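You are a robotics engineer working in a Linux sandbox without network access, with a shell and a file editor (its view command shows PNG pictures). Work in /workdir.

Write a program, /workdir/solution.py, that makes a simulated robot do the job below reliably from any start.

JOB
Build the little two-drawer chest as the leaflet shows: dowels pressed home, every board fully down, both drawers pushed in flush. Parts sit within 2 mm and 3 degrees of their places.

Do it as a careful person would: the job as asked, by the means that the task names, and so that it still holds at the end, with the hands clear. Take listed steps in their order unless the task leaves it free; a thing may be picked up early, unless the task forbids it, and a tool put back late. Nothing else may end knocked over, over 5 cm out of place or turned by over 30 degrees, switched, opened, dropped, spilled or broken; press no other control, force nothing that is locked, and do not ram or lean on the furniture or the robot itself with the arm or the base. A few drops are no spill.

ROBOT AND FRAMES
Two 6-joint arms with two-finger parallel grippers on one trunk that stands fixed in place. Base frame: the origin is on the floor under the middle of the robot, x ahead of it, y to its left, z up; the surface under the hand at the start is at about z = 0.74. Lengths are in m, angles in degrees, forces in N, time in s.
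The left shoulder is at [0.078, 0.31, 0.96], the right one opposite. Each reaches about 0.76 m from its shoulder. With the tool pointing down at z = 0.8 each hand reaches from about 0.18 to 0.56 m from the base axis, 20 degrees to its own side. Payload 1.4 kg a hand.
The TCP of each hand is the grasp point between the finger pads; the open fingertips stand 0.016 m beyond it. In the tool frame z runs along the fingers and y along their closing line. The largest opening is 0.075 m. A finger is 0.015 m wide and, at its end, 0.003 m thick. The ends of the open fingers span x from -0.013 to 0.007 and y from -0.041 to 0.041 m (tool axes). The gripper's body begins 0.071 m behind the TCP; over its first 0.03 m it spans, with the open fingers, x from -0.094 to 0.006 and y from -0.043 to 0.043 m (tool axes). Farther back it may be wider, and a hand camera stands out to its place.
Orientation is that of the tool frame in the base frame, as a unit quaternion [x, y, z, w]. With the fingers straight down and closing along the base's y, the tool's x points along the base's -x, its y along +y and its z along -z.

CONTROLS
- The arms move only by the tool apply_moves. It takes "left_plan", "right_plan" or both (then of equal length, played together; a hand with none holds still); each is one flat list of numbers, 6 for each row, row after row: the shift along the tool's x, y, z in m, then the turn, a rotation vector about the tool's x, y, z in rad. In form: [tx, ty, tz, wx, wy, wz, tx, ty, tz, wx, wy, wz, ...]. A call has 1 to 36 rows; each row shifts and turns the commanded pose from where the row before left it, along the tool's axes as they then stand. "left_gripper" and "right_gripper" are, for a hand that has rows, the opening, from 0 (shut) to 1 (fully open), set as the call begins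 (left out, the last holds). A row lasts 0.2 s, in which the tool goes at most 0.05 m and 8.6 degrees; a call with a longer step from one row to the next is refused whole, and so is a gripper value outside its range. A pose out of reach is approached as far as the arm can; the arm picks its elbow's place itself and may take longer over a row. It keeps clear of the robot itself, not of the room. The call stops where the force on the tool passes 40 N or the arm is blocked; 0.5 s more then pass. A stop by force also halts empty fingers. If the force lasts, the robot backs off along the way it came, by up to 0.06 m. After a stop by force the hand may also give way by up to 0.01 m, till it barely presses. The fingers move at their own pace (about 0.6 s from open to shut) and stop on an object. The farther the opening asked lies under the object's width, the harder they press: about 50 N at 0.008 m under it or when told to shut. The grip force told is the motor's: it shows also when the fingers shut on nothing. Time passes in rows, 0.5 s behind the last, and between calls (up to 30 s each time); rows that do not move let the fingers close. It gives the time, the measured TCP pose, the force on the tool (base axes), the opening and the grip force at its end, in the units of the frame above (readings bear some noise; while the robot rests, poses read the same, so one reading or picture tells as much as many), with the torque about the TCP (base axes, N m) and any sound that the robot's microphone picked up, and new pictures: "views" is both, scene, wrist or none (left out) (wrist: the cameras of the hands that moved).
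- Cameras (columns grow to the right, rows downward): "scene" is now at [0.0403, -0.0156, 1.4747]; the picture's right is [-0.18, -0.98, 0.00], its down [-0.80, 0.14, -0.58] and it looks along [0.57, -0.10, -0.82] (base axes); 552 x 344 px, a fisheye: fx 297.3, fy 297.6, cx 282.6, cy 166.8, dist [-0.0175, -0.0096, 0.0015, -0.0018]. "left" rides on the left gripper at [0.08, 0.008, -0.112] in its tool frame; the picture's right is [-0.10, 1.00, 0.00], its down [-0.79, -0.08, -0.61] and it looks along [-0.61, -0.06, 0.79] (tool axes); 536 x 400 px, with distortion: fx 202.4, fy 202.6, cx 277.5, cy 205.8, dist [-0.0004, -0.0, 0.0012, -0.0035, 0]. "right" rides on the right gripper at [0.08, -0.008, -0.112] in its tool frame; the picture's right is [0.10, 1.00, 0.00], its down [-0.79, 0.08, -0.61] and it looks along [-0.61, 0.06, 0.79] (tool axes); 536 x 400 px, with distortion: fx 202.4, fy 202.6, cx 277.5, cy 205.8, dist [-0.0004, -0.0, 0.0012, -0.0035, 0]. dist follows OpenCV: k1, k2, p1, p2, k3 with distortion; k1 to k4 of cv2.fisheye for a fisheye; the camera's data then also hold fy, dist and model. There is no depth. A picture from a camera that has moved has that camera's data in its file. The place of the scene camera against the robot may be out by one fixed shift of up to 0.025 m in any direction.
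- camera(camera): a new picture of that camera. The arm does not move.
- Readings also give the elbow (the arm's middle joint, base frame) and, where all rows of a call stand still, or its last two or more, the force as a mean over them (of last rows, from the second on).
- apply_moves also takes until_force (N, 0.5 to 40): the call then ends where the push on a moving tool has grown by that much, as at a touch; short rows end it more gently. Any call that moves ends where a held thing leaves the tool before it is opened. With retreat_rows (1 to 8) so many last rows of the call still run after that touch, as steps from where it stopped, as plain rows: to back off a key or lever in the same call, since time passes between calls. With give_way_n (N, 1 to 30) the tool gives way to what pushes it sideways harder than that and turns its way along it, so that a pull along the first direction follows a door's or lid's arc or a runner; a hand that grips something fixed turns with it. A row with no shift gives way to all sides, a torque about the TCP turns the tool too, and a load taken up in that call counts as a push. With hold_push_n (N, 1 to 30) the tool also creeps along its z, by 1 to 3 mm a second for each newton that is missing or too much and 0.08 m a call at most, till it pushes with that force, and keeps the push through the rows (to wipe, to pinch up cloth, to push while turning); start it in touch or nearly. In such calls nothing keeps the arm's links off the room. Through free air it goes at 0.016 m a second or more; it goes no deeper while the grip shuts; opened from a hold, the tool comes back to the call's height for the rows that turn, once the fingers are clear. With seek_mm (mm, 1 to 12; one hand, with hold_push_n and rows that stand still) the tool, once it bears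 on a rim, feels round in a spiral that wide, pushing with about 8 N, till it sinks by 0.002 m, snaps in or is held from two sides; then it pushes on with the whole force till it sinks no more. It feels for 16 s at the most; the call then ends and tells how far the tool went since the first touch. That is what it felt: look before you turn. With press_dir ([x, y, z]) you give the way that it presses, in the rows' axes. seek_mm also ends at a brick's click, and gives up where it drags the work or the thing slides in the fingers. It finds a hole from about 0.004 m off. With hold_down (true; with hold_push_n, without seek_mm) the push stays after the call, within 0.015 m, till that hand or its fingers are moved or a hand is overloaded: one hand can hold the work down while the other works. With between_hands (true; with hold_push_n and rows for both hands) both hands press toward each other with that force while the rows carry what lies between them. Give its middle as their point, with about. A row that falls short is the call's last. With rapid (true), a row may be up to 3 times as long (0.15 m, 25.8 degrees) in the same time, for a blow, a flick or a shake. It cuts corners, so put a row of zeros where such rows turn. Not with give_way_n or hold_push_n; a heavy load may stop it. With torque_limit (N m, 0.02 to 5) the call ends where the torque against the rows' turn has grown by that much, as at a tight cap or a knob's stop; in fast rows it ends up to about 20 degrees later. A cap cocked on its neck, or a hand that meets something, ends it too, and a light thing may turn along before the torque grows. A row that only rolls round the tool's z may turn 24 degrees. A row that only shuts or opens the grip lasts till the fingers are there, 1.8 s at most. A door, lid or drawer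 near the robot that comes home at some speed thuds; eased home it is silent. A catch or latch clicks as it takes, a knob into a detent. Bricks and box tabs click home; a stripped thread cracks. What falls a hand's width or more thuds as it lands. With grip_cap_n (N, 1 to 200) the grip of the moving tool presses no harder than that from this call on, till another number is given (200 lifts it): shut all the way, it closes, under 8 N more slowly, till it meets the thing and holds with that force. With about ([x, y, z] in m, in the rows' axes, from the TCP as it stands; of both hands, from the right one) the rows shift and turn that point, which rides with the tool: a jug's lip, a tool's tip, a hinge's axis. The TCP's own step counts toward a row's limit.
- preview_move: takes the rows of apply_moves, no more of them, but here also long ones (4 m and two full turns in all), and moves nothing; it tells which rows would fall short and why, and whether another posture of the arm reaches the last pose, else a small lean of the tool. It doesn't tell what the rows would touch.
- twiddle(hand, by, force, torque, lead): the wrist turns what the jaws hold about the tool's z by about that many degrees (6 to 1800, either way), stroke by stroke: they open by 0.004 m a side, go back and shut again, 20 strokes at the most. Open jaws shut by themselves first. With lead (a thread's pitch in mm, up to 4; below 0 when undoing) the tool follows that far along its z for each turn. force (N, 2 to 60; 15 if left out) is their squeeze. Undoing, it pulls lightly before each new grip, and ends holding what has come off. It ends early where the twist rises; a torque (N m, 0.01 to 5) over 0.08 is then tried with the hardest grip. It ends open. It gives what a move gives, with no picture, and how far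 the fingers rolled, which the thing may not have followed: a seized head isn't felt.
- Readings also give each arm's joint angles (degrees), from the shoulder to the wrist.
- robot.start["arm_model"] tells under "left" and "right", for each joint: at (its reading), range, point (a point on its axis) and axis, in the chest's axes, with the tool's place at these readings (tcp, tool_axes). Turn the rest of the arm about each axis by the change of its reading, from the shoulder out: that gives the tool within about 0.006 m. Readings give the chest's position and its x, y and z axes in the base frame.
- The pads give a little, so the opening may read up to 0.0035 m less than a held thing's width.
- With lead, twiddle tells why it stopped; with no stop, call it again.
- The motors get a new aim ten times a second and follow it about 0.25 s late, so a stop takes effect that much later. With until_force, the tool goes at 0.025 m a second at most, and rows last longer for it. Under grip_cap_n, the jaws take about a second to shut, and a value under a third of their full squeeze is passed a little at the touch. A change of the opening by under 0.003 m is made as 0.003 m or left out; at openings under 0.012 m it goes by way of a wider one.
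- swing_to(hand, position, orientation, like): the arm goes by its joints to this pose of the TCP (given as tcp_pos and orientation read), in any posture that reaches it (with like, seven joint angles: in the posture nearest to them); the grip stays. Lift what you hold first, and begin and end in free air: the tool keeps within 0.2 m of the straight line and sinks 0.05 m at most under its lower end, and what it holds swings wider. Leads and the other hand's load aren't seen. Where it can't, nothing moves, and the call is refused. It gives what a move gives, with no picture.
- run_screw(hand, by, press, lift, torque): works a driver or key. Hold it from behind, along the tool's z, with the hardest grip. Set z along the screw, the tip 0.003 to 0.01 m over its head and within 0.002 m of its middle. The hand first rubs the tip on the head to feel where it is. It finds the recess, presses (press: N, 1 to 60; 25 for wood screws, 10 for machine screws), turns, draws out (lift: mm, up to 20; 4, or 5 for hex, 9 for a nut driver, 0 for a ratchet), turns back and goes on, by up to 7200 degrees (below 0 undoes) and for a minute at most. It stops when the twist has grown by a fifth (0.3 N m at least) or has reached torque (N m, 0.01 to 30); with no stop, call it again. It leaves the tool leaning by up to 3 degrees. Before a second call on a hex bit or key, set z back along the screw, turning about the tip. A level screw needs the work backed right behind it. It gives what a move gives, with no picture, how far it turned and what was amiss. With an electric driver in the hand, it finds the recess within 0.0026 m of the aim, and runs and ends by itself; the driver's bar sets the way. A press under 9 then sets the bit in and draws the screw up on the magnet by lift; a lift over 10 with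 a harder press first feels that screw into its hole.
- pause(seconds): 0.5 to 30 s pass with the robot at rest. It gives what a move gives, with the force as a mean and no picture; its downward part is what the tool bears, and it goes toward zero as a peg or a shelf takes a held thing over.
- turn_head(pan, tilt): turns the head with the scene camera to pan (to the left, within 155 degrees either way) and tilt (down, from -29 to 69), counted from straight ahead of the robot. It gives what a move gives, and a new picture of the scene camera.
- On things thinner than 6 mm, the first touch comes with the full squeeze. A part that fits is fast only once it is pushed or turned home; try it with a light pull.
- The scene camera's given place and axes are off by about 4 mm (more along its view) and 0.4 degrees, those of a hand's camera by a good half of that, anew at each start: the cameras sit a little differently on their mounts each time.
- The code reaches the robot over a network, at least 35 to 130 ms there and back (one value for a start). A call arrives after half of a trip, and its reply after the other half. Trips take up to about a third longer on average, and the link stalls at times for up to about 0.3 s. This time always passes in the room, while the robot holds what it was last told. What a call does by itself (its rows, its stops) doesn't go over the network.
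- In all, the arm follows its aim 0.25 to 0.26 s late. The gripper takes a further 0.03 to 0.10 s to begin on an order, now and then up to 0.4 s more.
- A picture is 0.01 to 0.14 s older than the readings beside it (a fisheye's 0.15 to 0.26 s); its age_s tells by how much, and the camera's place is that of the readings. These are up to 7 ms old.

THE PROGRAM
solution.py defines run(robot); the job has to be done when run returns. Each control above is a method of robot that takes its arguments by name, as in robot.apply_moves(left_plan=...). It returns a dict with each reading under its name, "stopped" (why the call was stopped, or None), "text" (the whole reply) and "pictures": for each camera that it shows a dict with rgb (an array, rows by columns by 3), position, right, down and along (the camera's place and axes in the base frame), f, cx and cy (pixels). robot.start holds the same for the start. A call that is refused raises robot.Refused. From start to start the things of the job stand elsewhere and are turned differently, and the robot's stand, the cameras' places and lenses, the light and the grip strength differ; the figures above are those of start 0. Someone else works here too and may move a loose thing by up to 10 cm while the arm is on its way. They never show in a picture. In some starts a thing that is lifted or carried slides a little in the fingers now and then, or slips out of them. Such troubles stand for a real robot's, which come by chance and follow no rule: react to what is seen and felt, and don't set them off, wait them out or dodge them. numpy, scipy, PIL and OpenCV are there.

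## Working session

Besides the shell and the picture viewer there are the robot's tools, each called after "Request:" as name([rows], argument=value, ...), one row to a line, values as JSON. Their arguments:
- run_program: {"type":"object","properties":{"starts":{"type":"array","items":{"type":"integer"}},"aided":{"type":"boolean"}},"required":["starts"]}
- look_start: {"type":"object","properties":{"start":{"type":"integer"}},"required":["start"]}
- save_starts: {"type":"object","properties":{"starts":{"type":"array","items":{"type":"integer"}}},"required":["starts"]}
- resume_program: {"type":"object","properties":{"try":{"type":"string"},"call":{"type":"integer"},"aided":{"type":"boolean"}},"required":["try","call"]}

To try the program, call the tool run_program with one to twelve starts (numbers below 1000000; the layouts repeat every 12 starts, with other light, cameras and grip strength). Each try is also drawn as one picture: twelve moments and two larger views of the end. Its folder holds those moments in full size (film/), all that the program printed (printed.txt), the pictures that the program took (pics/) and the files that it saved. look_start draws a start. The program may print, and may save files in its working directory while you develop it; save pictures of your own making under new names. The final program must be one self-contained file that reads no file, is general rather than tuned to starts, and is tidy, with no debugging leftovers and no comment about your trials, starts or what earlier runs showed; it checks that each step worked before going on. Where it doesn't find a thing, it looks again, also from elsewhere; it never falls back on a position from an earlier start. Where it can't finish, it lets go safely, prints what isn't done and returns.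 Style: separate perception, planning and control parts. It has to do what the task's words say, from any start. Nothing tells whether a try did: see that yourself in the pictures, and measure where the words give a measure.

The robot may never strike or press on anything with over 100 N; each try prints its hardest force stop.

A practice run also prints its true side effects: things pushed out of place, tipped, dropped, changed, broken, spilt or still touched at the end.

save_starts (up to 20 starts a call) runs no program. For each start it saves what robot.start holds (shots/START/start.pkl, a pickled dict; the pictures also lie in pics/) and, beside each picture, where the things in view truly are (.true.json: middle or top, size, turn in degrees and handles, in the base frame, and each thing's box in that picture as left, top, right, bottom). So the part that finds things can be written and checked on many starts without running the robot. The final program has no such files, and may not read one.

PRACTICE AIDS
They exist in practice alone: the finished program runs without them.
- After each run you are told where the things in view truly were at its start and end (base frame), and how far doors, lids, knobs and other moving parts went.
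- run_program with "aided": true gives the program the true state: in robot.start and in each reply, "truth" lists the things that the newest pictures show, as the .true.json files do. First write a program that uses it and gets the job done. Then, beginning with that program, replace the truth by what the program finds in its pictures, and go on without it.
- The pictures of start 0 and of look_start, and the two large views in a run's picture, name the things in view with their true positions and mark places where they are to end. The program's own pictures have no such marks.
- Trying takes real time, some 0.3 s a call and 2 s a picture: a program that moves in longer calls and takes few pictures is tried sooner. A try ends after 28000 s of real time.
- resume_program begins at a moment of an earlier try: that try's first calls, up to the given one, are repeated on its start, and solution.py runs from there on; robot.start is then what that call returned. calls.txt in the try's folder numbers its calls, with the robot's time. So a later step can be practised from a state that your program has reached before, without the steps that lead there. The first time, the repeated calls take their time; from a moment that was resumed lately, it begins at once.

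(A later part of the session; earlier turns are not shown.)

```bash
cd /workdir; cat src/m_carcass.py src/n_drawers.py src/z_job.py src/zz_run.py
```

```text
# ======================================================================================
# The job: partition, sides, back and top
# ======================================================================================

# Places on the chest are given in its frame.
BACK_PLACES = [pose((0.057, 0, PLINTH_TOP * MM), rot_z(turn * DEG)) for turn in (-90, 90)]
TOP_PLACE = pose((0, 0, (PLINTH_TOP + 75) * MM))
BACK_FEET = np.array([[-0.1245, 0, 0], [0.1245, 0, 0]])
SEATED = spread(0.5, 0.5, 2, 0.6, 1, 0.25)


def back_way(goal):
    return np.array([raised(goal, 0.075), goal])


class Carcass:
    """Puts up the boards of the chest."""

    def __init__(self, bench):
        self.bench, self.survey, self.rig, self.world, self.plan = bench, bench.survey, bench.rig, bench.world, bench.plan
        self.chest = self.world.chest

    def stand(self, upright):
        """Stands the partition or a side on its two dowels."""
        place = pose(np.array([0, UPRIGHTS[upright.name][2], PLINTH_TOP]) * MM)
        if not upright.hand and not upright.base:
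            stages = [self.world.top.pose @ pose((-0.01, y, 0.015), rot_z(turn * DEG))
                      for y in (-0.06, -0.03, 0, 0.03, 0.06) for turn in range(-135, 136, 15)]
            self.bench.fetch(upright, UPRIGHT_GRIPS, [self.chest.pose @ place], stages=stages)
        if upright.hand:
            self.mount(upright, place, 0.019)
        self.approve(upright, place)

    def fit_back(self):
        """Slides the back down the grooves of the sides."""
        back = self.world.back
        if not back.hand and not back.base:
            self.take_back(back)
        if back.hand:
            self.thread(back, max(BACK_PLACES, key=lambda place: self.plan.ease(
                back.hand, back_way(self.chest.pose @ place) @ inverse(back.grip), 0.01).sum()))
        self.approve(back, max(BACK_PLACES, key=lambda place: place[:3, 0] @ back.pose[:3, 0]))

    def take_back(self, back):
        """Takes up the back with the hand that is to fit it, or with the other one, which passes it on."""
        ways = [back_way(self.chest.pose @ place) for place in BACK_PLACES]
        direct = best_of([self.plan.either(BACK_GRIPS, [back.pose, *way], [back]) for way in ways])
        first, last = self.plan.relay('left', back, BACK_GRIPS, ways[0])
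        if last and first.score / 3 + last.score - 0.5 > direct.score:
            self.bench.take(back, first)
            self.bench.pass_on(back, last)
        elif direct:
            self.bench.take(back, direct)
        else:
            raise Trouble('no hand can bring the back to its place')

    def lower(self, part, place, height, step):
        """Aims a held part at a height over its place, and tells how much higher it has stayed."""
        self.rig.glide(part.hand, self.chest.pose @ raised(place, height) @ inverse(part.grip), step)
        return part.pose[2, 3] - place[2, 3] - height

    def thread(self, back, place):
        """Sets the held back on the sides, behind their grooves, draws it forward until it drops in, and lowers it."""
        hand, landing = back.hand, shifted(place, (0.005, 0, 0.075))
        self.bench.bring(back, self.chest.pose @ raised(landing, 0.02))
        self.survey.watch(back, [self.chest.pose @ place])
        self.bench.hover(back, self.chest, raised(landing, 0.004))
        self.lower(back, landing, -0.004, 0.003)
        self.rig.shove(hand, -0.018 * self.chest.pose[:3, 0], 0.001)
        self.rig.relax(hand)
        self.lower(back, place, 0.062, 0.003)
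        self.chest.stir(1)
        self.bench.check_hold(back)
        if apply(back.pose, BACK_FEET)[:, 2].max() > place[2, 3] + 0.07:
            self.rig.relax(hand)
            self.rig.rise(hand, 0.035)
            raise Trouble('the back has not found its grooves')
        for height in (0.045, 0.025, 0.008):
            if self.lower(back, place, height, 0.004) > 0.006:
                break
        self.rig.press(hand, 8, rows=20)
        self.leave(back, place, 0.075)

    def cap(self):
        """Puts the top on the six pins, and presses on it where it is high."""
        top = self.world.top
        if not top.hand and not top.base:
            self.bench.fetch(top, TOP_GRIPS, [self.chest.pose @ raised(TOP_PLACE, height) for height in (0.012, 0)])
        if top.hand:
            self.mount(top, TOP_PLACE, 0.0097)
        spots = np.array([(-0.006, y, 0.015) for y in (-0.11, 0, 0.11)])
        for _ in range(4):
            if not 0.0016 < self.misfit(top, TOP_PLACE) < 0.007:
                break
            self.bench.push_down(max(apply(top.pose, spots), key=lambda spot: spot[2]), 25)
            top.doubt(SEATED)
        self.approve(top, TOP_PLACE)

    def mount(self, part, place, pegs):
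        """Lowers a held board onto pegs that stand out so far, and presses it down."""
        hand = part.hand
        self.bench.bring(part, self.chest.pose @ raised(place, pegs + 0.02))
        self.survey.watch(part, [self.chest.pose @ place])
        for _ in range(3):
            self.bench.hover(part, self.chest, raised(place, pegs + 0.0025))
            if self.lower(part, place, pegs - 0.008, 0.002) < 0.0035:
                self.rig.press(hand, 12, rows=20)
                return self.leave(part, place, pegs)
            self.rig.relax(hand)
            self.rig.rise(hand, 0.008)
            self.chest.stir(0.7)
            self.bench.check_hold(part)
        raise Trouble(f'the {part.name} has not found its pegs')

    def leave(self, part, place, guided):
        """Lets go of a board that is guided over so long a way to its place, and looks at it."""
        hand = part.hand
        self.rig.relax(hand)
        self.rig.release(hand, self.rig.arms[hand].width + 0.012)
        part.base, part.pose = self.chest, self.chest.pose @ raised(place, np.clip(part.pose[2, 3] - place[2, 3], 0, guided))
        part.doubt(SEATED)
        self.rig.rise(hand, 0.04)
        self.rig.look(hand)

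    def misfit(self, part, place):
        """Measures how far a mounted board is from being fully down; infinite if it is beside its place."""
        if not any(self.survey.inspect(part) for _ in range(3)):
            part.base, part.lost = None, True
            raise Trouble(f'the {part.name} does not show on the chest')
        corners = part.shell(1.0)
        off = apply(inverse(self.chest.pose) @ part.pose, corners) - apply(place, corners)
        return off[:, 2].max() if np.abs(off[:, :2]).max() < 0.004 else np.inf

    def approve(self, part, place):
        """Counts a mounted board as part of the chest if it is fully down; else it is to be taken up again."""
        if not any(self.misfit(part, place) < 0.0016 for _ in range(3)):
            part.base = None
            raise Trouble(f'the {part.name} is not fully down')
        self.chest.join(part, place)


# ======================================================================================
# The job: the drawers
# ======================================================================================

CHEST_FRONT, BAY_Y, BAY_HALF = -0.0675, 0.06375, 0.0557
DRAWER_REAR = (0.119, 0, 0.03)
DRAWER_EDGES = np.array([[0, side * BAY_HALF, 0.045] for side in (-1, 1)])
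IN_BAY = spread(3, 0.8, 0.2, 0.1, 0.1, 0.7)


def flush(bay):
    return pose((CHEST_FRONT, bay, PLINTH_TOP * MM))


class Drawers:
    """Slides the drawers into the chest and pushes them flush."""

    def __init__(self, bench):
        self.bench, self.survey, self.rig, self.world, self.plan = bench, bench.survey, bench.rig, bench.world, bench.plan
        self.chest, self.empty, self.bay = self.world.chest, [-BAY_Y, BAY_Y], None

    def way_in(self, bay):
        """A drawer's places, in the chest's frame, on its way over the rail in front and into a bay."""
        rail = (RAILS[1] * MM - self.chest.pose[0, 3]) / MM
        way = [(-195, 28, 2), (-175, 28, 2), (-153, 28, 2), (rail + 6, 27, 2), (rail + 14, 18.5, 0.5), (-99, 17.5, 0)]
        return np.array([pose((x * MM, bay, z * MM), rot_y(dip * DEG)) for x, z, dip in way])

    def advance(self):
        """Does the next thing toward one more drawer in its bay."""
        drawers = [drawer for drawer in self.world.drawers if not drawer.home]
        drawer = next((drawer for drawer in drawers if drawer.hand or drawer.base), None)
        if drawer is None:
            self.take_next(drawers)
        elif drawer.hand:
            self.slide_in(drawer)
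        else:
            self.close(drawer)

    def take_next(self, drawers):
        if not drawers:
            self.survey.relocate()
            raise Trouble('a drawer is missing')
        goals = {bay: self.chest.pose @ self.way_in(bay)[[0, -1]] for bay in self.empty}

        def worth(pair):
            drawer, bay = pair
            direct = self.plan.either(FRONT_GRIPS, [drawer.pose, *goals[bay]], [drawer]).score
            return max(direct, self.plan.either(DRAWER_GRIPS, [drawer.pose], [drawer]).score / 3 - 5)

        drawer, self.bay = max(itertools.product(drawers, self.empty), key=worth)
        self.bench.fetch(drawer, FRONT_GRIPS, goals[self.bay], DRAWER_GRIPS, drawer_places(0.03, np.arange(-90, 91, 30) * DEG))

    def slide_in(self, drawer):
        hand, chest, way = drawer.hand, self.chest, self.way_in(self.bay)
        self.bench.bring(drawer, chest.pose @ shifted(way[0], (-0.008, 0, 0.02)))
        self.survey.watch(drawer, chest.pose @ way[[0, -1]])
        self.bench.hover(drawer, chest, way[0], DRAWER_REAR, chest.pose[:3, 0], 0.0007, 0.6 * DEG)
        for place in way[1:]:
            self.rig.glide(hand, chest.pose @ place @ inverse(drawer.grip), 0.004)
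            if (inverse(chest.pose) @ drawer.pose)[0, 3] < place[0, 3] - 0.007:
                self.rig.glide(hand, chest.pose @ way[0] @ inverse(drawer.grip), 0.004)
                chest.stir(1.5)
                raise Trouble('the drawer has caught on its way in')
        self.rig.relax(hand)
        self.rig.release(hand, self.rig.arms[hand].width + 0.008)
        depth = (inverse(chest.pose) @ drawer.pose)[0, 3]
        drawer.base, drawer.pose = chest, chest.pose @ pose((depth, self.bay, PLINTH_TOP * MM))
        drawer.doubt(IN_BAY)
        self.rig.rise(hand, 0.045)
        self.rig.look(hand)

    def close(self, drawer):
        """Measures how far a drawer stands out of its bay, and pushes it unless it is flush."""
        if not any(self.survey.inspect(drawer) for _ in range(3)):
            drawer.base, drawer.lost = None, True
            raise Trouble('the drawer does not show in its bay')
        proud = CHEST_FRONT - apply(inverse(self.chest.pose) @ drawer.pose, DRAWER_EDGES)[:, 0]
        if proud.mean() > 0.0009:
            self.push(drawer, proud)
        elif proud.mean() < -0.0012:
            self.pull(drawer)
        else:
            self.empty.remove(self.bay)
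            self.chest.join(drawer, flush(self.bay))

    def push(self, drawer, proud):
        """Pushes on the drawer's edge that stands out most, until the fingers meet the board beside it."""
        chest, out = self.chest, proud.max()
        places = [chest.pose @ pose((-gap, 0, 0)) for gap in (0.008, out + 0.01)]
        choices = [self.plan.either(front_touches(point), places, [drawer]) for point in apply(flush(self.bay), DRAWER_EDGES)]
        choice = choices[np.argmax([choice.score for choice in choices] + 2000 * proud)]
        if not choice:
            raise Trouble('no hand can push the drawer')
        hand, ahead = choice.hand, chest.pose[:3, 0]
        self.rig.go(hand, chest.pose @ shifted(choice.tool, (-out - 0.015, 0, 0.01)), 0.0)
        self.bench.line_up(hand, lambda: chest.pose @ choice.tool, out + 0.008, way=-ahead, within=0.0012)
        tool = chest.pose @ choice.tool
        if out > 0.008:
            self.rig.glide(hand, shifted(tool, -0.005 * ahead), 0.004)
            self.rig.settle(hand, shifted(tool, -0.004 * ahead), within=0.0012, tries=2, way=ahead)
        self.rig.glide(hand, tool, 0.002, force=3 * ahead)
        self.rig.relax(hand)
        self.rig.glide(hand, shifted(tool, (-0.025, 0, 0.02)))
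        drawer.pose = chest.pose @ flush(self.bay)
        drawer.doubt(IN_BAY)
        chest.stir(1)

    def pull(self, drawer):
        """Draws a drawer that has gone in too far out again by its knob."""
        choice = self.plan.either(KNOB_GRIPS, [drawer.pose, shifted(drawer.pose, (-0.012, 0, 0))], [drawer])
        if not choice:
            raise Trouble('no hand can pull the drawer')
        hand, back = choice.hand, -0.012 * self.chest.pose[:3, 0]
        self.rig.go(hand, raised(drawer.pose @ choice.tool, 0.035), choice.opening)
        self.bench.line_up(hand, lambda: drawer.pose @ choice.tool, 0.02, within=0.0012)
        self.rig.glide(hand, drawer.pose @ choice.tool)
        self.bench.grip(hand, choice.width)
        self.rig.glide(hand, shifted(drawer.pose @ choice.tool, back), 0.003)
        self.rig.relax(hand)
        self.rig.release(hand, choice.opening)
        drawer.pose = shifted(drawer.pose, back)
        drawer.doubt(IN_BAY)
        self.rig.rise(hand, 0.035)


# ======================================================================================
# The job as a whole
# ======================================================================================

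WORK_DISTANCE, LONGEST_PULL = 0.37, 0.17


class Job:
    def __init__(self, robot):
        self.world = World()
        self.rig = Rig(robot, self.world)
        self.survey = Survey(self.rig)
        self.bench = Bench(self.survey)
        self.dowelling, self.carcass, self.drawers = Dowelling(self.bench), Carcass(self.bench), Drawers(self.bench)
        self.origin = None

    def persist(self, step, done, setbacks=6, rounds=12):
        """Repeats a step until it is done, and sets things straight after each trouble."""
        for _ in range(rounds):
            if done():
                return
            try:
                if any(part.lost for part in self.world.parts() if not part.hand):
                    self.survey.relocate()
                step()
            except Trouble:
                setbacks -= 1
                if setbacks < 0:
                    raise
                self.recover()
        if not done():
            raise Trouble('the step makes no headway')

    def recover(self):
        """Frees the hands, the empty ones first, and finds out what has become of their loads."""
        for hand in sorted(HANDS, key=lambda hand: bool(self.world.load(hand))):
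            arm, load = self.rig.arms[hand], self.world.load(hand)
            if load and arm.width < 0.001:
                self.write_off(load)
            with contextlib.suppress(Trouble):
                self.rig.relax(hand)
                if not self.world.load(hand) and arm.gripping:
                    self.rig.set_fingers(hand, arm.width + 0.01)
                if self.rig.plan.space(hand).clearance(self.rig.tool(hand), arm.width) < 0.01:
                    self.rig.glide(hand, self.rig.plan.withdrawal(hand))

    def write_off(self, load):
        """Notes that a part has fallen from the fingers."""
        load.hand = None
        if load in self.world.dowels:
            self.world.dowels.remove(load)
        else:
            load.rest(self.rig.plan.landing_level(load))
            load.lost = True

    def next_stop(self, goal):
        """The pose nearest to a goal to which the hands can slide the work board with one hold; None if that is hardly a move."""
        here = self.rig.cal.board()
        distance = np.linalg.norm((goal - here)[:2, 3])
        for length in np.arange(distance, 0.014, -0.006):
            place = blend(here, goal, length / distance)
            if all(self.rig.plan.handle(hand, inverse(here) @ place).score > -4 for hand in HANDS):
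                return place
        return None

    def slide_board(self, goal):
        self.persist(lambda: self.bench.slide_board(self.next_stop(goal)), lambda: self.next_stop(goal) is None, 3, 6)

    def draw_board_near(self):
        self.origin = self.rig.cal.board() if self.origin is None else self.origin
        self.slide_board(shifted(self.origin, [-min(self.origin[0, 3] - WORK_DISTANCE, LONGEST_PULL), 0, 0]))

    def set_dowels(self):
        self.persist(self.dowelling.advance, lambda: not self.dowelling.empty, 14, 90)

    def stand_uprights(self):
        for upright in self.world.uprights:
            self.persist(lambda: self.carcass.stand(upright), lambda: upright.home)

    def fit_back(self):
        self.draw_board_near()
        self.persist(self.carcass.fit_back, lambda: self.world.back.home)

    def put_top_on(self):
        self.persist(self.carcass.cap, lambda: self.world.top.home)

    def slide_drawers_in(self):
        self.persist(self.drawers.advance, lambda: not self.drawers.empty, 8, 30)

    def put_board_back(self):
        if self.origin is not None:
            self.slide_board(self.origin)

    def leave_safely(self):
        """Puts down whatever the hands still hold."""
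        for hand in HANDS:
            with contextlib.suppress(Trouble):
                load = self.world.load(hand)
                if load in self.world.dowels:
                    self.dowelling.lay_out(load)
                elif load:
                    self.bench.set_down(load, load.taken_from)


def run(robot):
    job = Job(robot)
    steps = [('finding the parts', job.survey.begin), ('drawing the work board near', job.draw_board_near),
             ('the dowels', job.set_dowels), ('the partition and the sides', job.stand_uprights), ('the back', job.fit_back),
             ('the top', job.put_top_on), ('the drawers', job.slide_drawers_in)]
    for index, (_, step) in enumerate(steps):
        try:
            step()
        except Trouble as trouble:
            print(f'Stopped: {trouble}.  Not done:', ', '.join(name for name, _ in steps[index:]))
            job.leave_safely()
            break
    try:
        job.put_board_back()
    except Trouble as trouble:
        print(f'Stopped: {trouble}.  Not done: putting the work board back')
    with contextlib.suppress(Trouble):
        job.rig.park(*HANDS)
```

```bash
cd /workdir; cat src/h_planner.py src/g_grips.py
```

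```text
# ======================================================================================
# Planning: room to move, routes, grasps, meetings of the hands, and views
# ======================================================================================

class Space:
    """Tells how far a hand, with what it carries, stays from some obstacles."""

    BOXES = make_hand('', 0, None).boxes
    HAND = np.vstack([surface(lo, hi, min(0.005 + 0.2 * (TIP - hi[2]), 0.017)) for lo, hi, _ in BOXES])
    OPENS = np.vstack([np.tile([0, np.sign(lo[1] + hi[1]) / 2, 0], (len(surface(lo, hi, min(0.005 + 0.2 * (TIP - hi[2]), 0.017))), 1))
                       for lo, hi, _ in BOXES])

    def __init__(self, obstacles, load=None):
        self.solids = Solids(obstacles)
        self.points, self.opens = self.HAND, self.OPENS
        self.margin = 0.03 * (TIP - self.HAND[:, 2])
        if load:
            carried = apply(load.grip, load.shell())
            self.points, self.opens = np.vstack([self.points, carried]), np.vstack([self.opens, 0 * carried])
            self.margin = np.r_[self.margin, np.zeros(len(carried))]

    def cloud(self, tools, opening):
        return apply(tools, self.points + np.asarray(opening)[..., None, None] * self.opens)

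    def clearance(self, tools, opening, far=0.035):
        return (self.solids.distance(self.cloud(tools, opening), far) - self.margin).min(axis=-1)

    def leeway(self, tools, opening):
        """How far off sideways a hand may be when it comes down to these poses."""
        lower = np.zeros(self.margin.shape + (3,))
        lower[:, 2] = self.margin
        return np.min([(self.solids.distance(self.cloud(raised(tools, up), opening) - lower, 0.01, 8) - self.margin / 2).min(axis=-1)
                       for up in (0, 0.025)], axis=0)


def safety(leeway):
    """A score for the room to be off: 0 if ample, less if tight, falling fast once there is none."""
    return np.interp(leeway / MM, [-100, -2, 0, 1, 2, 3, 4], [-300, -16, -8, -4.5, -2, -0.6, 0])


def comfort(q):
    """A score for joint angles: 0 well inside their limits, less near them or at full stretch, minus infinity beyond."""
    room, stretch = joint_room(q), np.maximum(55 - q[..., 2] / DEG, 0)
    return np.where(room > 0, 3 * np.sqrt(np.clip(room / (12 * DEG), 0, 1)) - 3 - 0.03 * stretch, -np.inf)


class Choice:
    """A chosen way to hold something; the tool's pose is in the frame of the grips it came from."""

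    def __init__(self, score=-np.inf, hand=None, tool=None, opening=0.0, width=0.0):
        self.score, self.hand, self.tool, self.opening, self.width = score, hand, tool, opening, width

    def __bool__(self):
        return bool(self.score > -14)


def best_of(choices):
    return max(choices, key=lambda choice: choice.score, default=Choice())


def other(hand):
    return HANDS[1 - HANDS.index(hand)]


class Planner:
    def __init__(self, world, cal, arms, lenses):
        self.world, self.cal, self.arms, self.lenses = world, cal, arms, lenses
        self.random = np.random.default_rng(0)

    def tool(self, hand):
        return self.cal.tool(hand, self.arms[hand].q, self.arms[hand].sense)

    def hand(self, hand):
        return make_hand(hand, self.arms[hand].width, self.tool(hand))

    def things(self, ignore=()):
        """All that stands on the table."""
        return [part for part in [self.world.room, *self.world.parts()] if not part.hand and part not in ignore]

    def space(self, hand):
        """The room that a hand has now, with its load, among the things and the other hand."""
        beside = [part for part in (self.hand(other(hand)), self.world.load(other(hand))) if part]
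        return Space(self.things() + beside, self.world.load(hand))

    def near(self, hand, tool):
        """Whether the other hand is near a pose of this one, or near its way there."""
        way = np.linspace(self.tool(hand)[:3, 3], tool[:3, 3], 6)
        return np.linalg.norm((way - self.tool(other(hand))[:3, 3])[:, :2], axis=1).min() < 0.3

    def apart(self, hand, joints):
        """The least room between the arms while one of them goes through some joint angles."""
        beside = skeleton(self.arms[other(hand)].q, other(hand))
        return min(elbow_room(skeleton(q, hand), beside) for q in joints)

    def withdrawal(self, hand):
        """A pose a few centimetres off to which a hand gets clear of everything by the freest way."""
        tool = self.tool(hand)
        ways = unit([UP + back * -tool[:3, 2] + aside * tool[:3, 0] + 1e-3 for back in (0, 1, 4) for aside in (0, -1, 1, -3, 3)])
        tools = np.array([[shifted(tool, length * way) for way in ways] for length in (0.006, 0.018, 0.035)])
        clear = self.space(hand).clearance(tools, self.arms[hand].width, 0.02).sum(axis=0)
        return tools[-1, np.argmax(clear + 0.01 * ways[:, 2] + np.minimum(joint_room(self.cal.joints(hand, tools[-1])), 0))]

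    def ease(self, hand, tools, rise=0.03):
        """The comfort of the joints at some tool poses and above them."""
        return np.minimum(comfort(self.cal.joints(hand, tools)), comfort(self.cal.joints(hand, raised(tools, rise))) + 1)

    def lifted(self, hand, q, height):
        """Joint angles that put the tool higher, drawn in and tilted as far as that takes."""
        tool = self.cal.tool(hand, q)
        outward = self.cal.board()[:3, :3].T @ [np.cos(q[0]), np.sin(q[0]), 0]
        options = [pose(tool[:3, 3] + height * ([0, 0, 1] - inward * outward),
                        rot_about(tilt * DEG * np.cross(outward, [0, 0, 1])) @ tool[:3, :3])
                   for tilt in (0, 8, 16, 26, 38) for inward in (0, 0.4, 1)]
        joints = self.cal.joints(hand, np.array(options))
        return joints[np.argmax(joint_room(joints) > min(0, joint_room(q)))]

    def route(self, hand, goal, opening):
        """Joint angles along a free way to the goal, and the clearance at each."""
        start, space = self.arms[hand].q, self.space(hand)
        ends = space.clearance(self.cal.tool(hand, np.array([start, goal])), opening).min() - 0.001
        apart = min(self.apart(hand, [start, goal]) - 0.002, 0)
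        ups = [[[self.lifted(hand, q, h) for h in (0.025, 0.05, 0.09, 0.13)[:n]] for n in range(5)] for q in (start, goal)]
        ways = [[start, *a, *b[::-1], goal] for a in ups[0] for b in ups[1]]
        for _ in range(30):
            a, b = (up[self.random.integers(1, 5)] for up in ups)
            via = (a[-1] + b[-1]) / 2 + self.random.normal([0, -10, -5, 0, 0, 0], [12, 12, 15, 20, 15, 20]) * DEG
            ways.append([start, *a, np.clip(via, JOINT_LOW, JOINT_HIGH), *b[::-1], goal])
        levers = np.array([0.4, 0.4, 0.35, 0.25, 0.18, 0.12])
        lengths = [np.linalg.norm(np.diff(way, axis=0) * levers, axis=1) for way in ways]
        best, lowest = None, np.inf
        for i in np.argsort([length.sum() for length in lengths]):
            if lengths[i].sum() < lowest and np.all(np.isfinite(ways[i])):
                path = np.vstack([start] + [np.linspace(a, b, int(length / 0.015) + 2)[1:]
                                            for a, b, length in zip(ways[i], ways[i][1:], lengths[i])])
                clear = space.clearance(self.cal.tool(hand, path), opening)
                cost = lengths[i].sum() * (1 + 25 * np.mean(np.square(np.maximum(1 - clear / 0.025, 0))))
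                cost += 1000 * max(min(ends, 0.004) - clear.min(), 0)
                if clear.min() > min(ends, 0.001) and cost < lowest and self.apart(hand, path[::2]) > apart:
                    best, lowest = (path, clear), cost
        if best is None:
            raise Trouble(f'the {hand} hand finds no free way')
        return best

    def choose(self, hand, grips, places, ignore=()):
        """The best of the grips for a part that is to be taken or left at each of some places."""
        tools = np.array(places)[:, None] @ grips.tools
        scores = grips.merits + self.ease(hand, tools).sum(axis=0)
        space, best = Space(self.things(ignore)), Choice()
        order = np.argsort(-scores)
        for batch in np.array_split(order, len(order) // 12 + 1):
            if len(batch) and scores[batch[0]] > max(best.score, -14):
                rated = scores[batch] + safety(space.leeway(tools[:, batch], grips.opening).min(axis=0))
                best = best_of([best, Choice(rated.max(), hand, grips.tools[batch[rated.argmax()]], grips.opening, grips.width)])
        return best

    def either(self, grips, places, ignore=()):
        return best_of([self.choose(hand, grips, places, ignore) for hand in HANDS])

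    def vacant(self, part, places):
        """Those of some places where a part would stand free."""
        around, shell = Solids(self.things([part])), part.shell()
        return (place for place in places if around.distance(apply(raised(place, 0.003), shell), 0.01, 4).min() > 0.005)

    def landing_level(self, part):
        """The level on which a part comes to rest if it falls from where it is."""
        around, upright = Solids(self.things([part])), pose([*part.pose[:2, 3], 0], rot_z(heading(part.pose)))
        levels = np.arange(part.pose[2, 3], TABLE * MM, -MM)
        gaps = around.distance(apply(upright, part.shell()) + levels[:, None, None] * UP, 0.01).min(axis=1)
        return levels[np.argmax(gaps < 0)] if np.any(gaps < 0) else TABLE * MM

    def handle(self, hand, moved):
        """The best hold on the work board for a hand that is to go along with it."""
        room, choices = Space([self.world.room]), []
        for grips in map(copy.copy, HANDLES[hand]):
            ends = moved @ grips.tools
            grips.merits = grips.merits / 3 + self.ease(hand, ends) + safety(room.clearance(raised(ends, 0.03), grips.opening) - 0.02)
            choices.append(self.choose(hand, grips, [np.eye(4)]))
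        return best_of(choices)

    def relay(self, giver, part, grips, goals):
        """Two grips, back to back, for a long wall: one to take it up, and one for the other hand to take it through its goals."""
        along, pairs = grips.tools[:, 0, 3], [(Choice(), Choice())]
        outward = grips.tools[:, 0, 0] * along > 0
        for least in (0.04, 0.06, 0.08, 0.095):
            first = self.choose(giver, grips.only(outward & (along < -least)), [part.pose], [part])
            if first:
                apart = Space([make_hand(giver, grips.opening, first.tool)]).clearance(grips.tools, grips.opening) > 0.015
                pairs.append((first, self.choose(other(giver), grips.only(outward & (along > 0) & apart), goals, [part])))
        return max(pairs, key=lambda pair: pair[0].score / 3 + pair[1].score)

    def rendezvous(self, part, choice):
        """Where a held part is best offered to the other hand, upright."""
        draws = self.random.uniform([-0.15, -0.25, 0.04, -np.pi], [0.15, 0.25, 0.16, np.pi], (4000, 4))
        places = np.array([pose(draw[:3], rot_z(draw[3])) for draw in draws])
        giving, taking = places @ inverse(part.grip), places @ choice.tool
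        rooms = [joint_room(self.cal.joints(hand, tools))
                 for hand, tools in ((part.hand, giving), (choice.hand, taking), (choice.hand, raised(taking, 0.05)))]
        giver, taker = Space(self.things(), part), Space(self.things())
        for i in np.argsort(-np.min(rooms, axis=0))[:300]:
            if min(room[i] for room in rooms) > 0 and min(giver.clearance(giving[i], 0.01), taker.clearance(taking[i], 0.02)) > 0.02:
                return places[i]
        raise Trouble(f'the hands find no place to pass the {part.name}')

    def transfer(self, part, last_grips, goals, grips, stages):
        """The grip that takes a part through its goals or, if none does well, to a stage where it is taken anew."""
        direct = self.either(last_grips, [part.pose, *goals], [part])
        if direct.score > -2.5 or not stages:
            return direct, None

        def rough(ways, places):
            return max((ways.merits + self.ease(hand, np.array(places)[:, None] @ ways.tools).sum(axis=0)).max() for hand in HANDS)

        best = direct.score, direct, None
        for stage in sorted(self.vacant(part, stages), key=lambda stage: -rough(grips, [part.pose, stage]) - rough(last_grips, [stage, *goals]))[:6]:
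            first = self.either(grips, [part.pose, stage], [part])
            score = first.score / 3 + self.either(last_grips, [stage, *goals], [part]).score - 1.5
            best = max(best, (score, first, stage), key=lambda option: option[0])
        return best[1:]

    def search(self, hand, make, low, high, ignore):
        """The best of a family of grips, by a random search that narrows round the good ones."""
        space = Space(self.things(ignore))
        settings, kept = self.random.uniform(low, high, (500, len(low))), []
        for width in (0.1, 0.06, 0.04, 0.02, 0):
            tools, openings, tolerances, merits = (np.array(column) for column in zip(*map(make, settings)))
            scores = merits + self.ease(hand, tools)
            hopeful = np.argsort(-scores - safety(tolerances))[:70 if kept else 160]
            hopeful = hopeful[np.isfinite(scores[hopeful])]
            if len(hopeful):
                leeways = np.minimum(space.leeway(tools[hopeful], openings[hopeful]), tolerances[hopeful])
                kept += zip(scores[hopeful] + safety(leeways), hopeful, settings[hopeful], tools[hopeful], openings[hopeful])
            kept = sorted(kept, key=lambda entry: -entry[0])[:round(4 + 80 * width)]
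            if not kept:
                return Choice()
            parents = np.array([entry[2] for entry in kept])[self.random.integers(len(kept), size=100)]
            reach = width * np.r_[2, np.subtract(high, low)[1:]]
            settings = np.clip(parents + self.random.normal(size=parents.shape) * reach, low, high)
        return Choice(kept[0][0], hand, *kept[0][3:])

    def squeeze(self, hand, dowel, ignore=()):
        """The best way for a hand to take a lying dowel at all."""
        return self.search(hand, lambda settings: squeeze_grip(dowel, settings), [-3.5, -28 * DEG, -10 * DEG, -0.008, -0.003, 0.004],
                           [3.5, 50 * DEG, 10 * DEG, 0.008, 0.003, 0.011], [dowel, *ignore])

    def nudge(self, hand, dowel):
        """The best push to bring a lying dowel nearer to an arm and clear of other things."""
        shoulders = apply(inverse(self.cal.board()), np.array(list(SHOULDER.values())))
        beside = Solids(self.things([dowel])[1:])

        def remoteness(point):
            reach = np.linalg.norm((point - shoulders)[:, :2], axis=1).min()
            return max(reach - 0.58, 0) - beside.distance(point + [0, 0, 0.004], 0.03, 20)

        here = remoteness(dowel.pose[:3, 3])

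        def stroke(settings):
            azimuth, tilt, side = settings
            tool, way = nudge_stroke(dowel, azimuth, tilt, np.sign(side) * 75 * DEG + side * 25 * DEG)
            gain = here - remoteness(dowel.pose[:3, 3] + NUDGE * way)
            merit = np.interp(gain / NUDGE, [-1, 0.1, 0.3, 1], [-30, -12, -6, 0])
            return tool, 0.0, 0.004, merit - 8 * abs(tool[2, 0]) - 0.25 * max(tilt / DEG - 54, 0)

        return self.search(hand, stroke, [-3.5, 0, -1], [3.5, 60 * DEG, 1], [dowel])

    def meeting(self, dowel, leans, overlap):
        """Poses of giver and taker for passing a held dowel, and the taker's lean; the overlap shrinks if it must."""
        giver, taker = dowel.hand, other(dowel.hand)
        hands, space = Space([make_hand(giver, 0.016, np.eye(4))]), Space(self.things())
        for overlap in np.arange(overlap, 0.008, -0.001):
            offsets = np.vstack([spun(dowel.grip @ FLIP) @ inverse(axial_grip(lean, overlap)) for lean in leans])
            gaps = (hands.solids.distance(hands.cloud(offsets, 0.018)) - 5 * hands.margin).min(axis=1)
            if np.sum(gaps > 0.0015) >= 4:
                break
        side = 1 if giver == 'left' else -1
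        low, high = np.array([[0.32, -0.15, 0.86, -110, -10, -110], [0.5, 0.15, 1.06, 10, 100, 110]])
        draws = self.random.uniform(low, high, (3000, 6))
        for width in (0.08, 0.03, 0):
            tools = inverse(self.cal.board()) @ np.array([
                pose(d[:3], tool_axes(side * d[3] * DEG, d[4] * DEG, d[5] * DEG)) for d in draws])[:, None]
            takers = tools @ offsets
            scores = np.where(gaps > 0, 400 * np.minimum(gaps, 0.003), -np.inf) - 8 * tools[..., 2, 3]
            scores += comfort(self.cal.joints(taker, shifted(takers, 0.05 * (tools @ dowel.grip)[..., :3, 2])))
            for hand, T in ((giver, tools), (taker, takers)):
                q, camera = self.cal.joints(hand, T), T @ inverse(self.cal.fingers[hand])
                scores += comfort(q) - np.nan_to_num(np.abs(q[..., 4]) + 0.3 * np.abs(q[..., 5]))
                scores += np.minimum(-camera[..., 2, 2], 0.4)
                scores += 60 * np.minimum(np.minimum(camera[..., 2, 3], apply(T, -TOOL)[..., 2] - 0.03) - 0.13, 0)
            parents = draws[np.argsort(-scores.max(axis=1))[:30]]
            draws = np.clip(np.repeat(parents, 25, axis=0) + self.random.normal(size=(750, 6)) * width * (high - low), low, high)
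        for flat in np.argsort(-scores, axis=None)[:2000:5]:
            i, j = np.unravel_index(flat, scores.shape)
            if np.isfinite(scores[i, j]) and space.clearance(np.array([tools[i, 0], takers[i, j]]), 0.02, 0.06).min() > 0.025:
                return tools[i, 0], takers[i, j], leans[j * len(leans) // len(offsets)]
        return None

    def viewpoints(self, hand, points, weights, obstacles):
        """Free tool poses whose camera frames some weighted points, and the points' worth from there; the best come first."""
        count, base = 700, self.cal.board()
        aims = points[self.random.choice(len(points), count, p=weights / weights.sum())]
        draws = self.random.uniform([-70, -10, -100, 0.12], [70, 55, 100, 0.27], (count, 4))
        seat = inverse(self.cal.fingers[hand])
        tools = []
        for aim, (swing, tilt, roll, distance) in zip(aims, draws):
            outward = aim - apply(inverse(base), SHOULDER[hand])
            R = tool_axes(np.arctan2(outward[1], outward[0]) + swing * DEG, tilt * DEG, roll * DEG)
            ray = unit([*self.random.uniform([-0.8, -0.6], [0.8, 0.6]), 1])
            tools.append(pose(aim - R @ apply(seat, distance * ray), R))
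        tools = np.array(tools)
        joints = self.cal.joints(hand, tools)
        tools, joints = (values[joint_room(joints) > 3 * DEG] for values in (tools, joints))
        local = apply(inverse(tools @ seat), points)
        framed = np.all(np.abs(local[..., :2]) < [1.15, 0.85] * local[..., 2:], axis=-1)
        worth = framed * weights * np.minimum(1, 0.18 / np.maximum(np.linalg.norm(local, axis=-1), 0.01)) ** 2
        worth *= np.exp(-0.15 * np.linalg.norm(joints - self.arms[hand].q, axis=1))[:, None]
        space = Space(obstacles, self.world.load(hand))
        for i in np.argsort(-worth.sum(axis=1)):
            if space.clearance(tools[i], self.arms[hand].width) > 0.02:
                yield tools[i], worth[i]

    def view(self, hand, points, weights):
        """The tool pose whose camera shows most of some weighted points, and how much that is."""
        best = None, 0
        for tool, worth in itertools.islice(self.viewpoints(hand, points, weights, self.things()), 40):
            if worth.sum() <= best[1]:
                break
            eye = (tool @ inverse(self.cal.fingers[hand]))[:3, 3]
            solids = Solids(self.things()[1:] + [make_hand(hand, self.arms[hand].width, tool)])
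            gain = worth[solids.cast(eye, points - eye)[0] > 0.98].sum()
            if gain > best[1]:
                best = tool, gain
        return best

    def vantage(self, hand, part, way=()):
        """The tool pose whose camera best tells how a part stands to the chest, and the doubt that is left.

        It keeps clear of the hand that holds the part, on their way through some places.
        """
        busy = [make_hand(part.hand, 0.03, place @ inverse(part.grip)) for place in (part.pose, *way)] if part.hand else []
        own, chest = (apply(thing.pose, thing.shell(0.04)) for thing in (part, self.world.chest))
        points = np.vstack([own, chest[np.argsort(Solids([part]).distance(chest, 0.2))[:len(own)]]])
        lens, best = copy.copy(self.lenses[hand]), (None, np.inf)
        options = self.viewpoints(hand, points, np.ones(len(points)), self.things() + busy + list(map(part.at, (part.pose, *way))))
        options = (tool for tool, _ in options if not part.hand or self.apart(hand, [self.cal.joints(hand, tool)]) > 0.03)
        for tool in itertools.islice(options, 50):
            lens.pose = tool @ inverse(self.cal.fingers[hand])
            blockers = self.things([part, self.world.chest]) + busy[:1] + [make_hand(hand, self.arms[hand].width, tool)]
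            best = min(best, (tool, foresee(lens, part, self.world.chest, blockers)), key=lambda option: option[1])
        return best


# ======================================================================================
# Planning: ways to hold the parts
# ======================================================================================

TIP_CORNERS = np.array([[FINGER_FRONT, 0, 16], [FINGER[0, 1], 0, 16]]) * MM
TIP_MIDDLE = TIP_CORNERS.mean(axis=0)
FLIP = pose(R=rot_x(np.pi))
DOWEL_END = np.array([0, 0, 0.015])
PAD_DEPTH = 0.0033
NUDGE = 0.025
# For each tilt of the hand, the middle and the half length of the pad's stretch that meets a lying dowel.
PAD_CHORD = np.array([(-28, -8, 8), (-15, -2.9, 8.6), (0, -1.7, 7.6), (15, 0.4, 6.3), (30, 3.8, 3.8), (45, 6, 3.3)])


class Grips:
    """Tool poses in some part's frame, with their merits, the hand's opening and the width to be held."""

    def __init__(self, opening, options, width=0.0):
        self.opening, self.options, self.width = opening, options, width
        self.tools = np.reshape([tool for tool, _ in options], (-1, 4, 4))
        self.merits = np.array([merit for _, merit in options])

    def __add__(self, more):
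        return Grips(self.opening, self.options + more.options, self.width)

    def only(self, wanted):
        return Grips(self.opening, list(itertools.compress(self.options, wanted)), self.width)


def tips_at(point, R, x, opening=0.0):
    """The tool pose with this x of the fingertips over a point and their lowest corner level with it."""
    over = R @ [x, 0, TIP]
    lowest = (TIP_CORNERS @ R[2]).min() - abs(R[2, 1]) * (opening / 2 + FINGER[0, 2] * MM)
    return pose(point - np.r_[over[:2], lowest], R)


def axial_grip(lean, overlap):
    """Pose in the tool frame of a dowel that is held by so much of its length, with its z pointing out."""
    R = rot_y(lean)
    pad = TIP_MIDDLE - [0.002, 0, 0.007]
    return pose(pad + R[:, 2] * (((TIP_CORNERS - pad) @ R[:, 2]).max() + DOWEL_END[2] - overlap), R)


def spun(T, count=24):
    """A pose turned about its own z by equal steps."""
    return np.array([T @ pose(R=rot_z(a)) for a in np.linspace(0, 2 * np.pi, count, endpoint=False)])


def stands(dowel):
    return abs(dowel.pose[2, 2]) > 0.8


def standing_grips(point, overlap, leans):
    """Ways to hold a dowel by its upper end while it stands with its middle at a point; the first lean is the best."""
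    return Grips(0.02, [(tool, -abs(lean - leans[0]) / 5) for lean in leans
                        for tool in spun(pose(point) @ FLIP) @ inverse(axial_grip(lean * DEG, overlap))])


def free_end_grips(place):
    """Ways to take a lying dowel that leave one of its ends free."""
    middle, axis = place[:3, 3], place[:3, 2]
    turns = [(way, tilt, tool_axes(np.arctan2(way[1], way[0]), tilt * DEG)) for way in (axis, -axis) for tilt in (0, 8, 16)]
    return Grips(0.018, [(tips_at(middle + 0.0045 * way - [0, 0, PAD_DEPTH], R, FINGER_FRONT * MM), -abs(tilt - 5) / 20)
                         for way, tilt, R in turns])


def plumb(tool, grip, foot):
    """The tool pose near a given one at which the held dowel stands upright with its foot at a point."""
    axis = tool[:3, :3] @ grip[:3, 2]
    turn = np.cross(axis, [0, 0, -1])
    R = rot_about(turn / np.sinc(np.arccos(np.clip(-axis[2], -1, 1)) / np.pi)) @ tool[:3, :3]
    return pose(foot - R @ apply(grip, DOWEL_END), R)


def clamped(grip, lengthwise):
    """A dowel's pose in the tool frame once the shut fingers have drawn it in line, with z toward its free end."""
    axis = np.array([0.0, 1, 0]) if lengthwise else unit(grip[:3, 2] * [1, 0, 1])
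    middle = grip[:3, 3] * [1, 0, 1]
    axis = axis if axis @ (middle - TIP_MIDDLE + [0.002, 0, 0.004]) >= 0 else -axis
    across = np.array([1.0, 0, 0]) if lengthwise else np.array([axis[2], 0, -axis[0]])
    return pose(middle, np.c_[across, np.cross(axis, across), axis])


def squeeze_grip(dowel, settings):
    """Any closing of the fingers on a lying dowel: its tool pose, opening, tolerance and merit.

    The settings are the azimuth, tilt and lean of the hand, the dowel's offsets along and across
    the pads, and the spare opening.
    """
    azimuth, tilt, lean, along, across, spare = settings
    R = rot_z(azimuth) @ rot_x(lean) @ tool_axes(0, tilt)
    axis = np.abs(dowel.pose[:3, 2] @ rot_z(azimuth))
    skew = np.arctan2(axis[1], axis[0])
    opening = 0.008 * axis[0] + 0.029 * axis[1] + spare
    middle, half = (np.interp(tilt / DEG, PAD_CHORD[:, 0], PAD_CHORD[:, i]) * MM for i in (1, 2))
    point = dowel.pose[:3, 3] + rot_z(azimuth) @ [along, across, -PAD_DEPTH]
    tolerance = min(spare / 2 - abs(across) + 0.001, half - abs(along) + 0.001 + 0.008 * axis[0] ** 2)
    shallow = abs(np.sin(lean)) * (opening / 2 + 0.003 + 0.015 * axis[1])
    merit = -np.interp(skew / DEG, [0, 25, 50, 70, 90], [0, 0.4, 2, 1.5, 0.2]) - abs(tilt) - (shallow / 0.0014) ** 2
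    return tips_at(point, R, middle, opening), opening, tolerance, merit - abs(along) / 0.012


def nudge_stroke(dowel, azimuth, tilt, roll):
    """The pose from which the shut fingers' straight edge pushes a lying dowel, and the way it pushes."""
    R = tool_axes(azimuth, tilt, roll)
    way = unit(R[:, 0] * [1, 1, 0])
    start = dowel.pose[:3, 3] - way * (0.01 + 0.012 * abs(dowel.pose[:3, 2] @ way))
    behind = 0.005 * np.sin(tilt) * R[:, 2] * [1, 1, 0]
    return tips_at(start + behind - [0, 0, 0.003], R, FINGER_FRONT * MM), way


def wall_grips(start, end, depth, width, best=0.5, tilts=(-24, -12, 0, 12, 20, 28, 36)):
    """Ways to take a wall from above, between two points of its upper edge; all lengths in millimetres."""
    start, end = np.array(start) * MM, np.array(end) * MM
    length = np.linalg.norm(end - start)
    options = []
    for way in (end - start, start - end):
        for tilt in tilts:
            R = tool_axes(np.arctan2(way[1], way[0]), tilt * DEG)
            for share in np.linspace(0, 1, 2 * int(length / 0.025) + 1):
                point = start + share * (end - start) - [0, 0, depth * MM]
                options.append((pose(point - R @ TIP_MIDDLE, R), -abs(tilt - 8) / 20 - abs(share - best) * length / 0.04))
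    return Grips((width + 11) * MM, options, width * MM)


def touches(point, way, tilts=(0, 10, 20, 30)):
    """Ways to put the tips of the shut fingers to a point, for pushing along a direction."""
    turns = [tool_axes(azimuth * DEG, tilt * DEG, roll * DEG)
             for azimuth in range(-90, 91, 15) for tilt in tilts for roll in (-90, -45, 0, 45, 90)]
    return Grips(0.0, [(pose(point - R @ TIP_MIDDLE - way * np.abs(R[:, 0] @ way) * 0.006, R), 8 * (R[:, 2] @ way - 1)) for R in turns])


def front_touches(point):
    """Ways to lay the broad end of the shut fingers across a point of the chest's front."""
    turns = [(tool_axes(0, tilt * DEG, roll * DEG), tilt) for tilt in (22, 28, 34, 40, 46) for roll in (-90, 90)]
    edges = [TIP_MIDDLE + [0, np.sign(R[0, 1]) * FINGER[0, 2] * MM, 0] for R, _ in turns]
    return Grips(0.0, [(pose(point - R @ edge, R), -abs(tilt - 30) / 20) for (R, tilt), edge in zip(turns, edges)])


UPRIGHT_GRIPS = wall_grips((-31, 0, 75), (19, 0, 75), 20, 15)
BACK_GRIPS = wall_grips((-100, 0, 73), (100, 0, 73), 18, 3, tilts=(-12, 0, 12, 20, 28, 34, 40))
TOP_GRIPS = wall_grips((61.5, -60, 40), (61.5, 60, 40), 20, 12)
FRONT_GRIPS = wall_grips((4, -25, 73), (4, 25, 73), 18, 8)
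DRAWER_GRIPS = (FRONT_GRIPS + wall_grips((116.2, -25, 63), (116.2, 25, 63), 18, 5)
                + wall_grips((35, -52.6, 63), (85, -52.6, 63), 18, 5) + wall_grips((35, 52.6, 63), (85, 52.6, 63), 18, 5))
KNOB_GRIPS = wall_grips((-18, 0, 47), (-17, 0, 47), 11, 17, tilts=(28, 36, 44, 52))
# What each hand can take hold of to slide the work board: the dowel holder, and the pairs of clips.
HANDLES = {'right': [wall_grips((-105, HOLDER_Y, 11.3), (105, HOLDER_Y, 11.3), 8, 30, tilts=(0, 10, 20, 30))],
           'left': [wall_grips((side * x, y, 16), (side * x + 1, y, 16), 7, 2 * half + 12, tilts=(0, 6, 12, 16, 20, 24))
                    for y, x, half in RACKS for side in (-1, 1)]}
```

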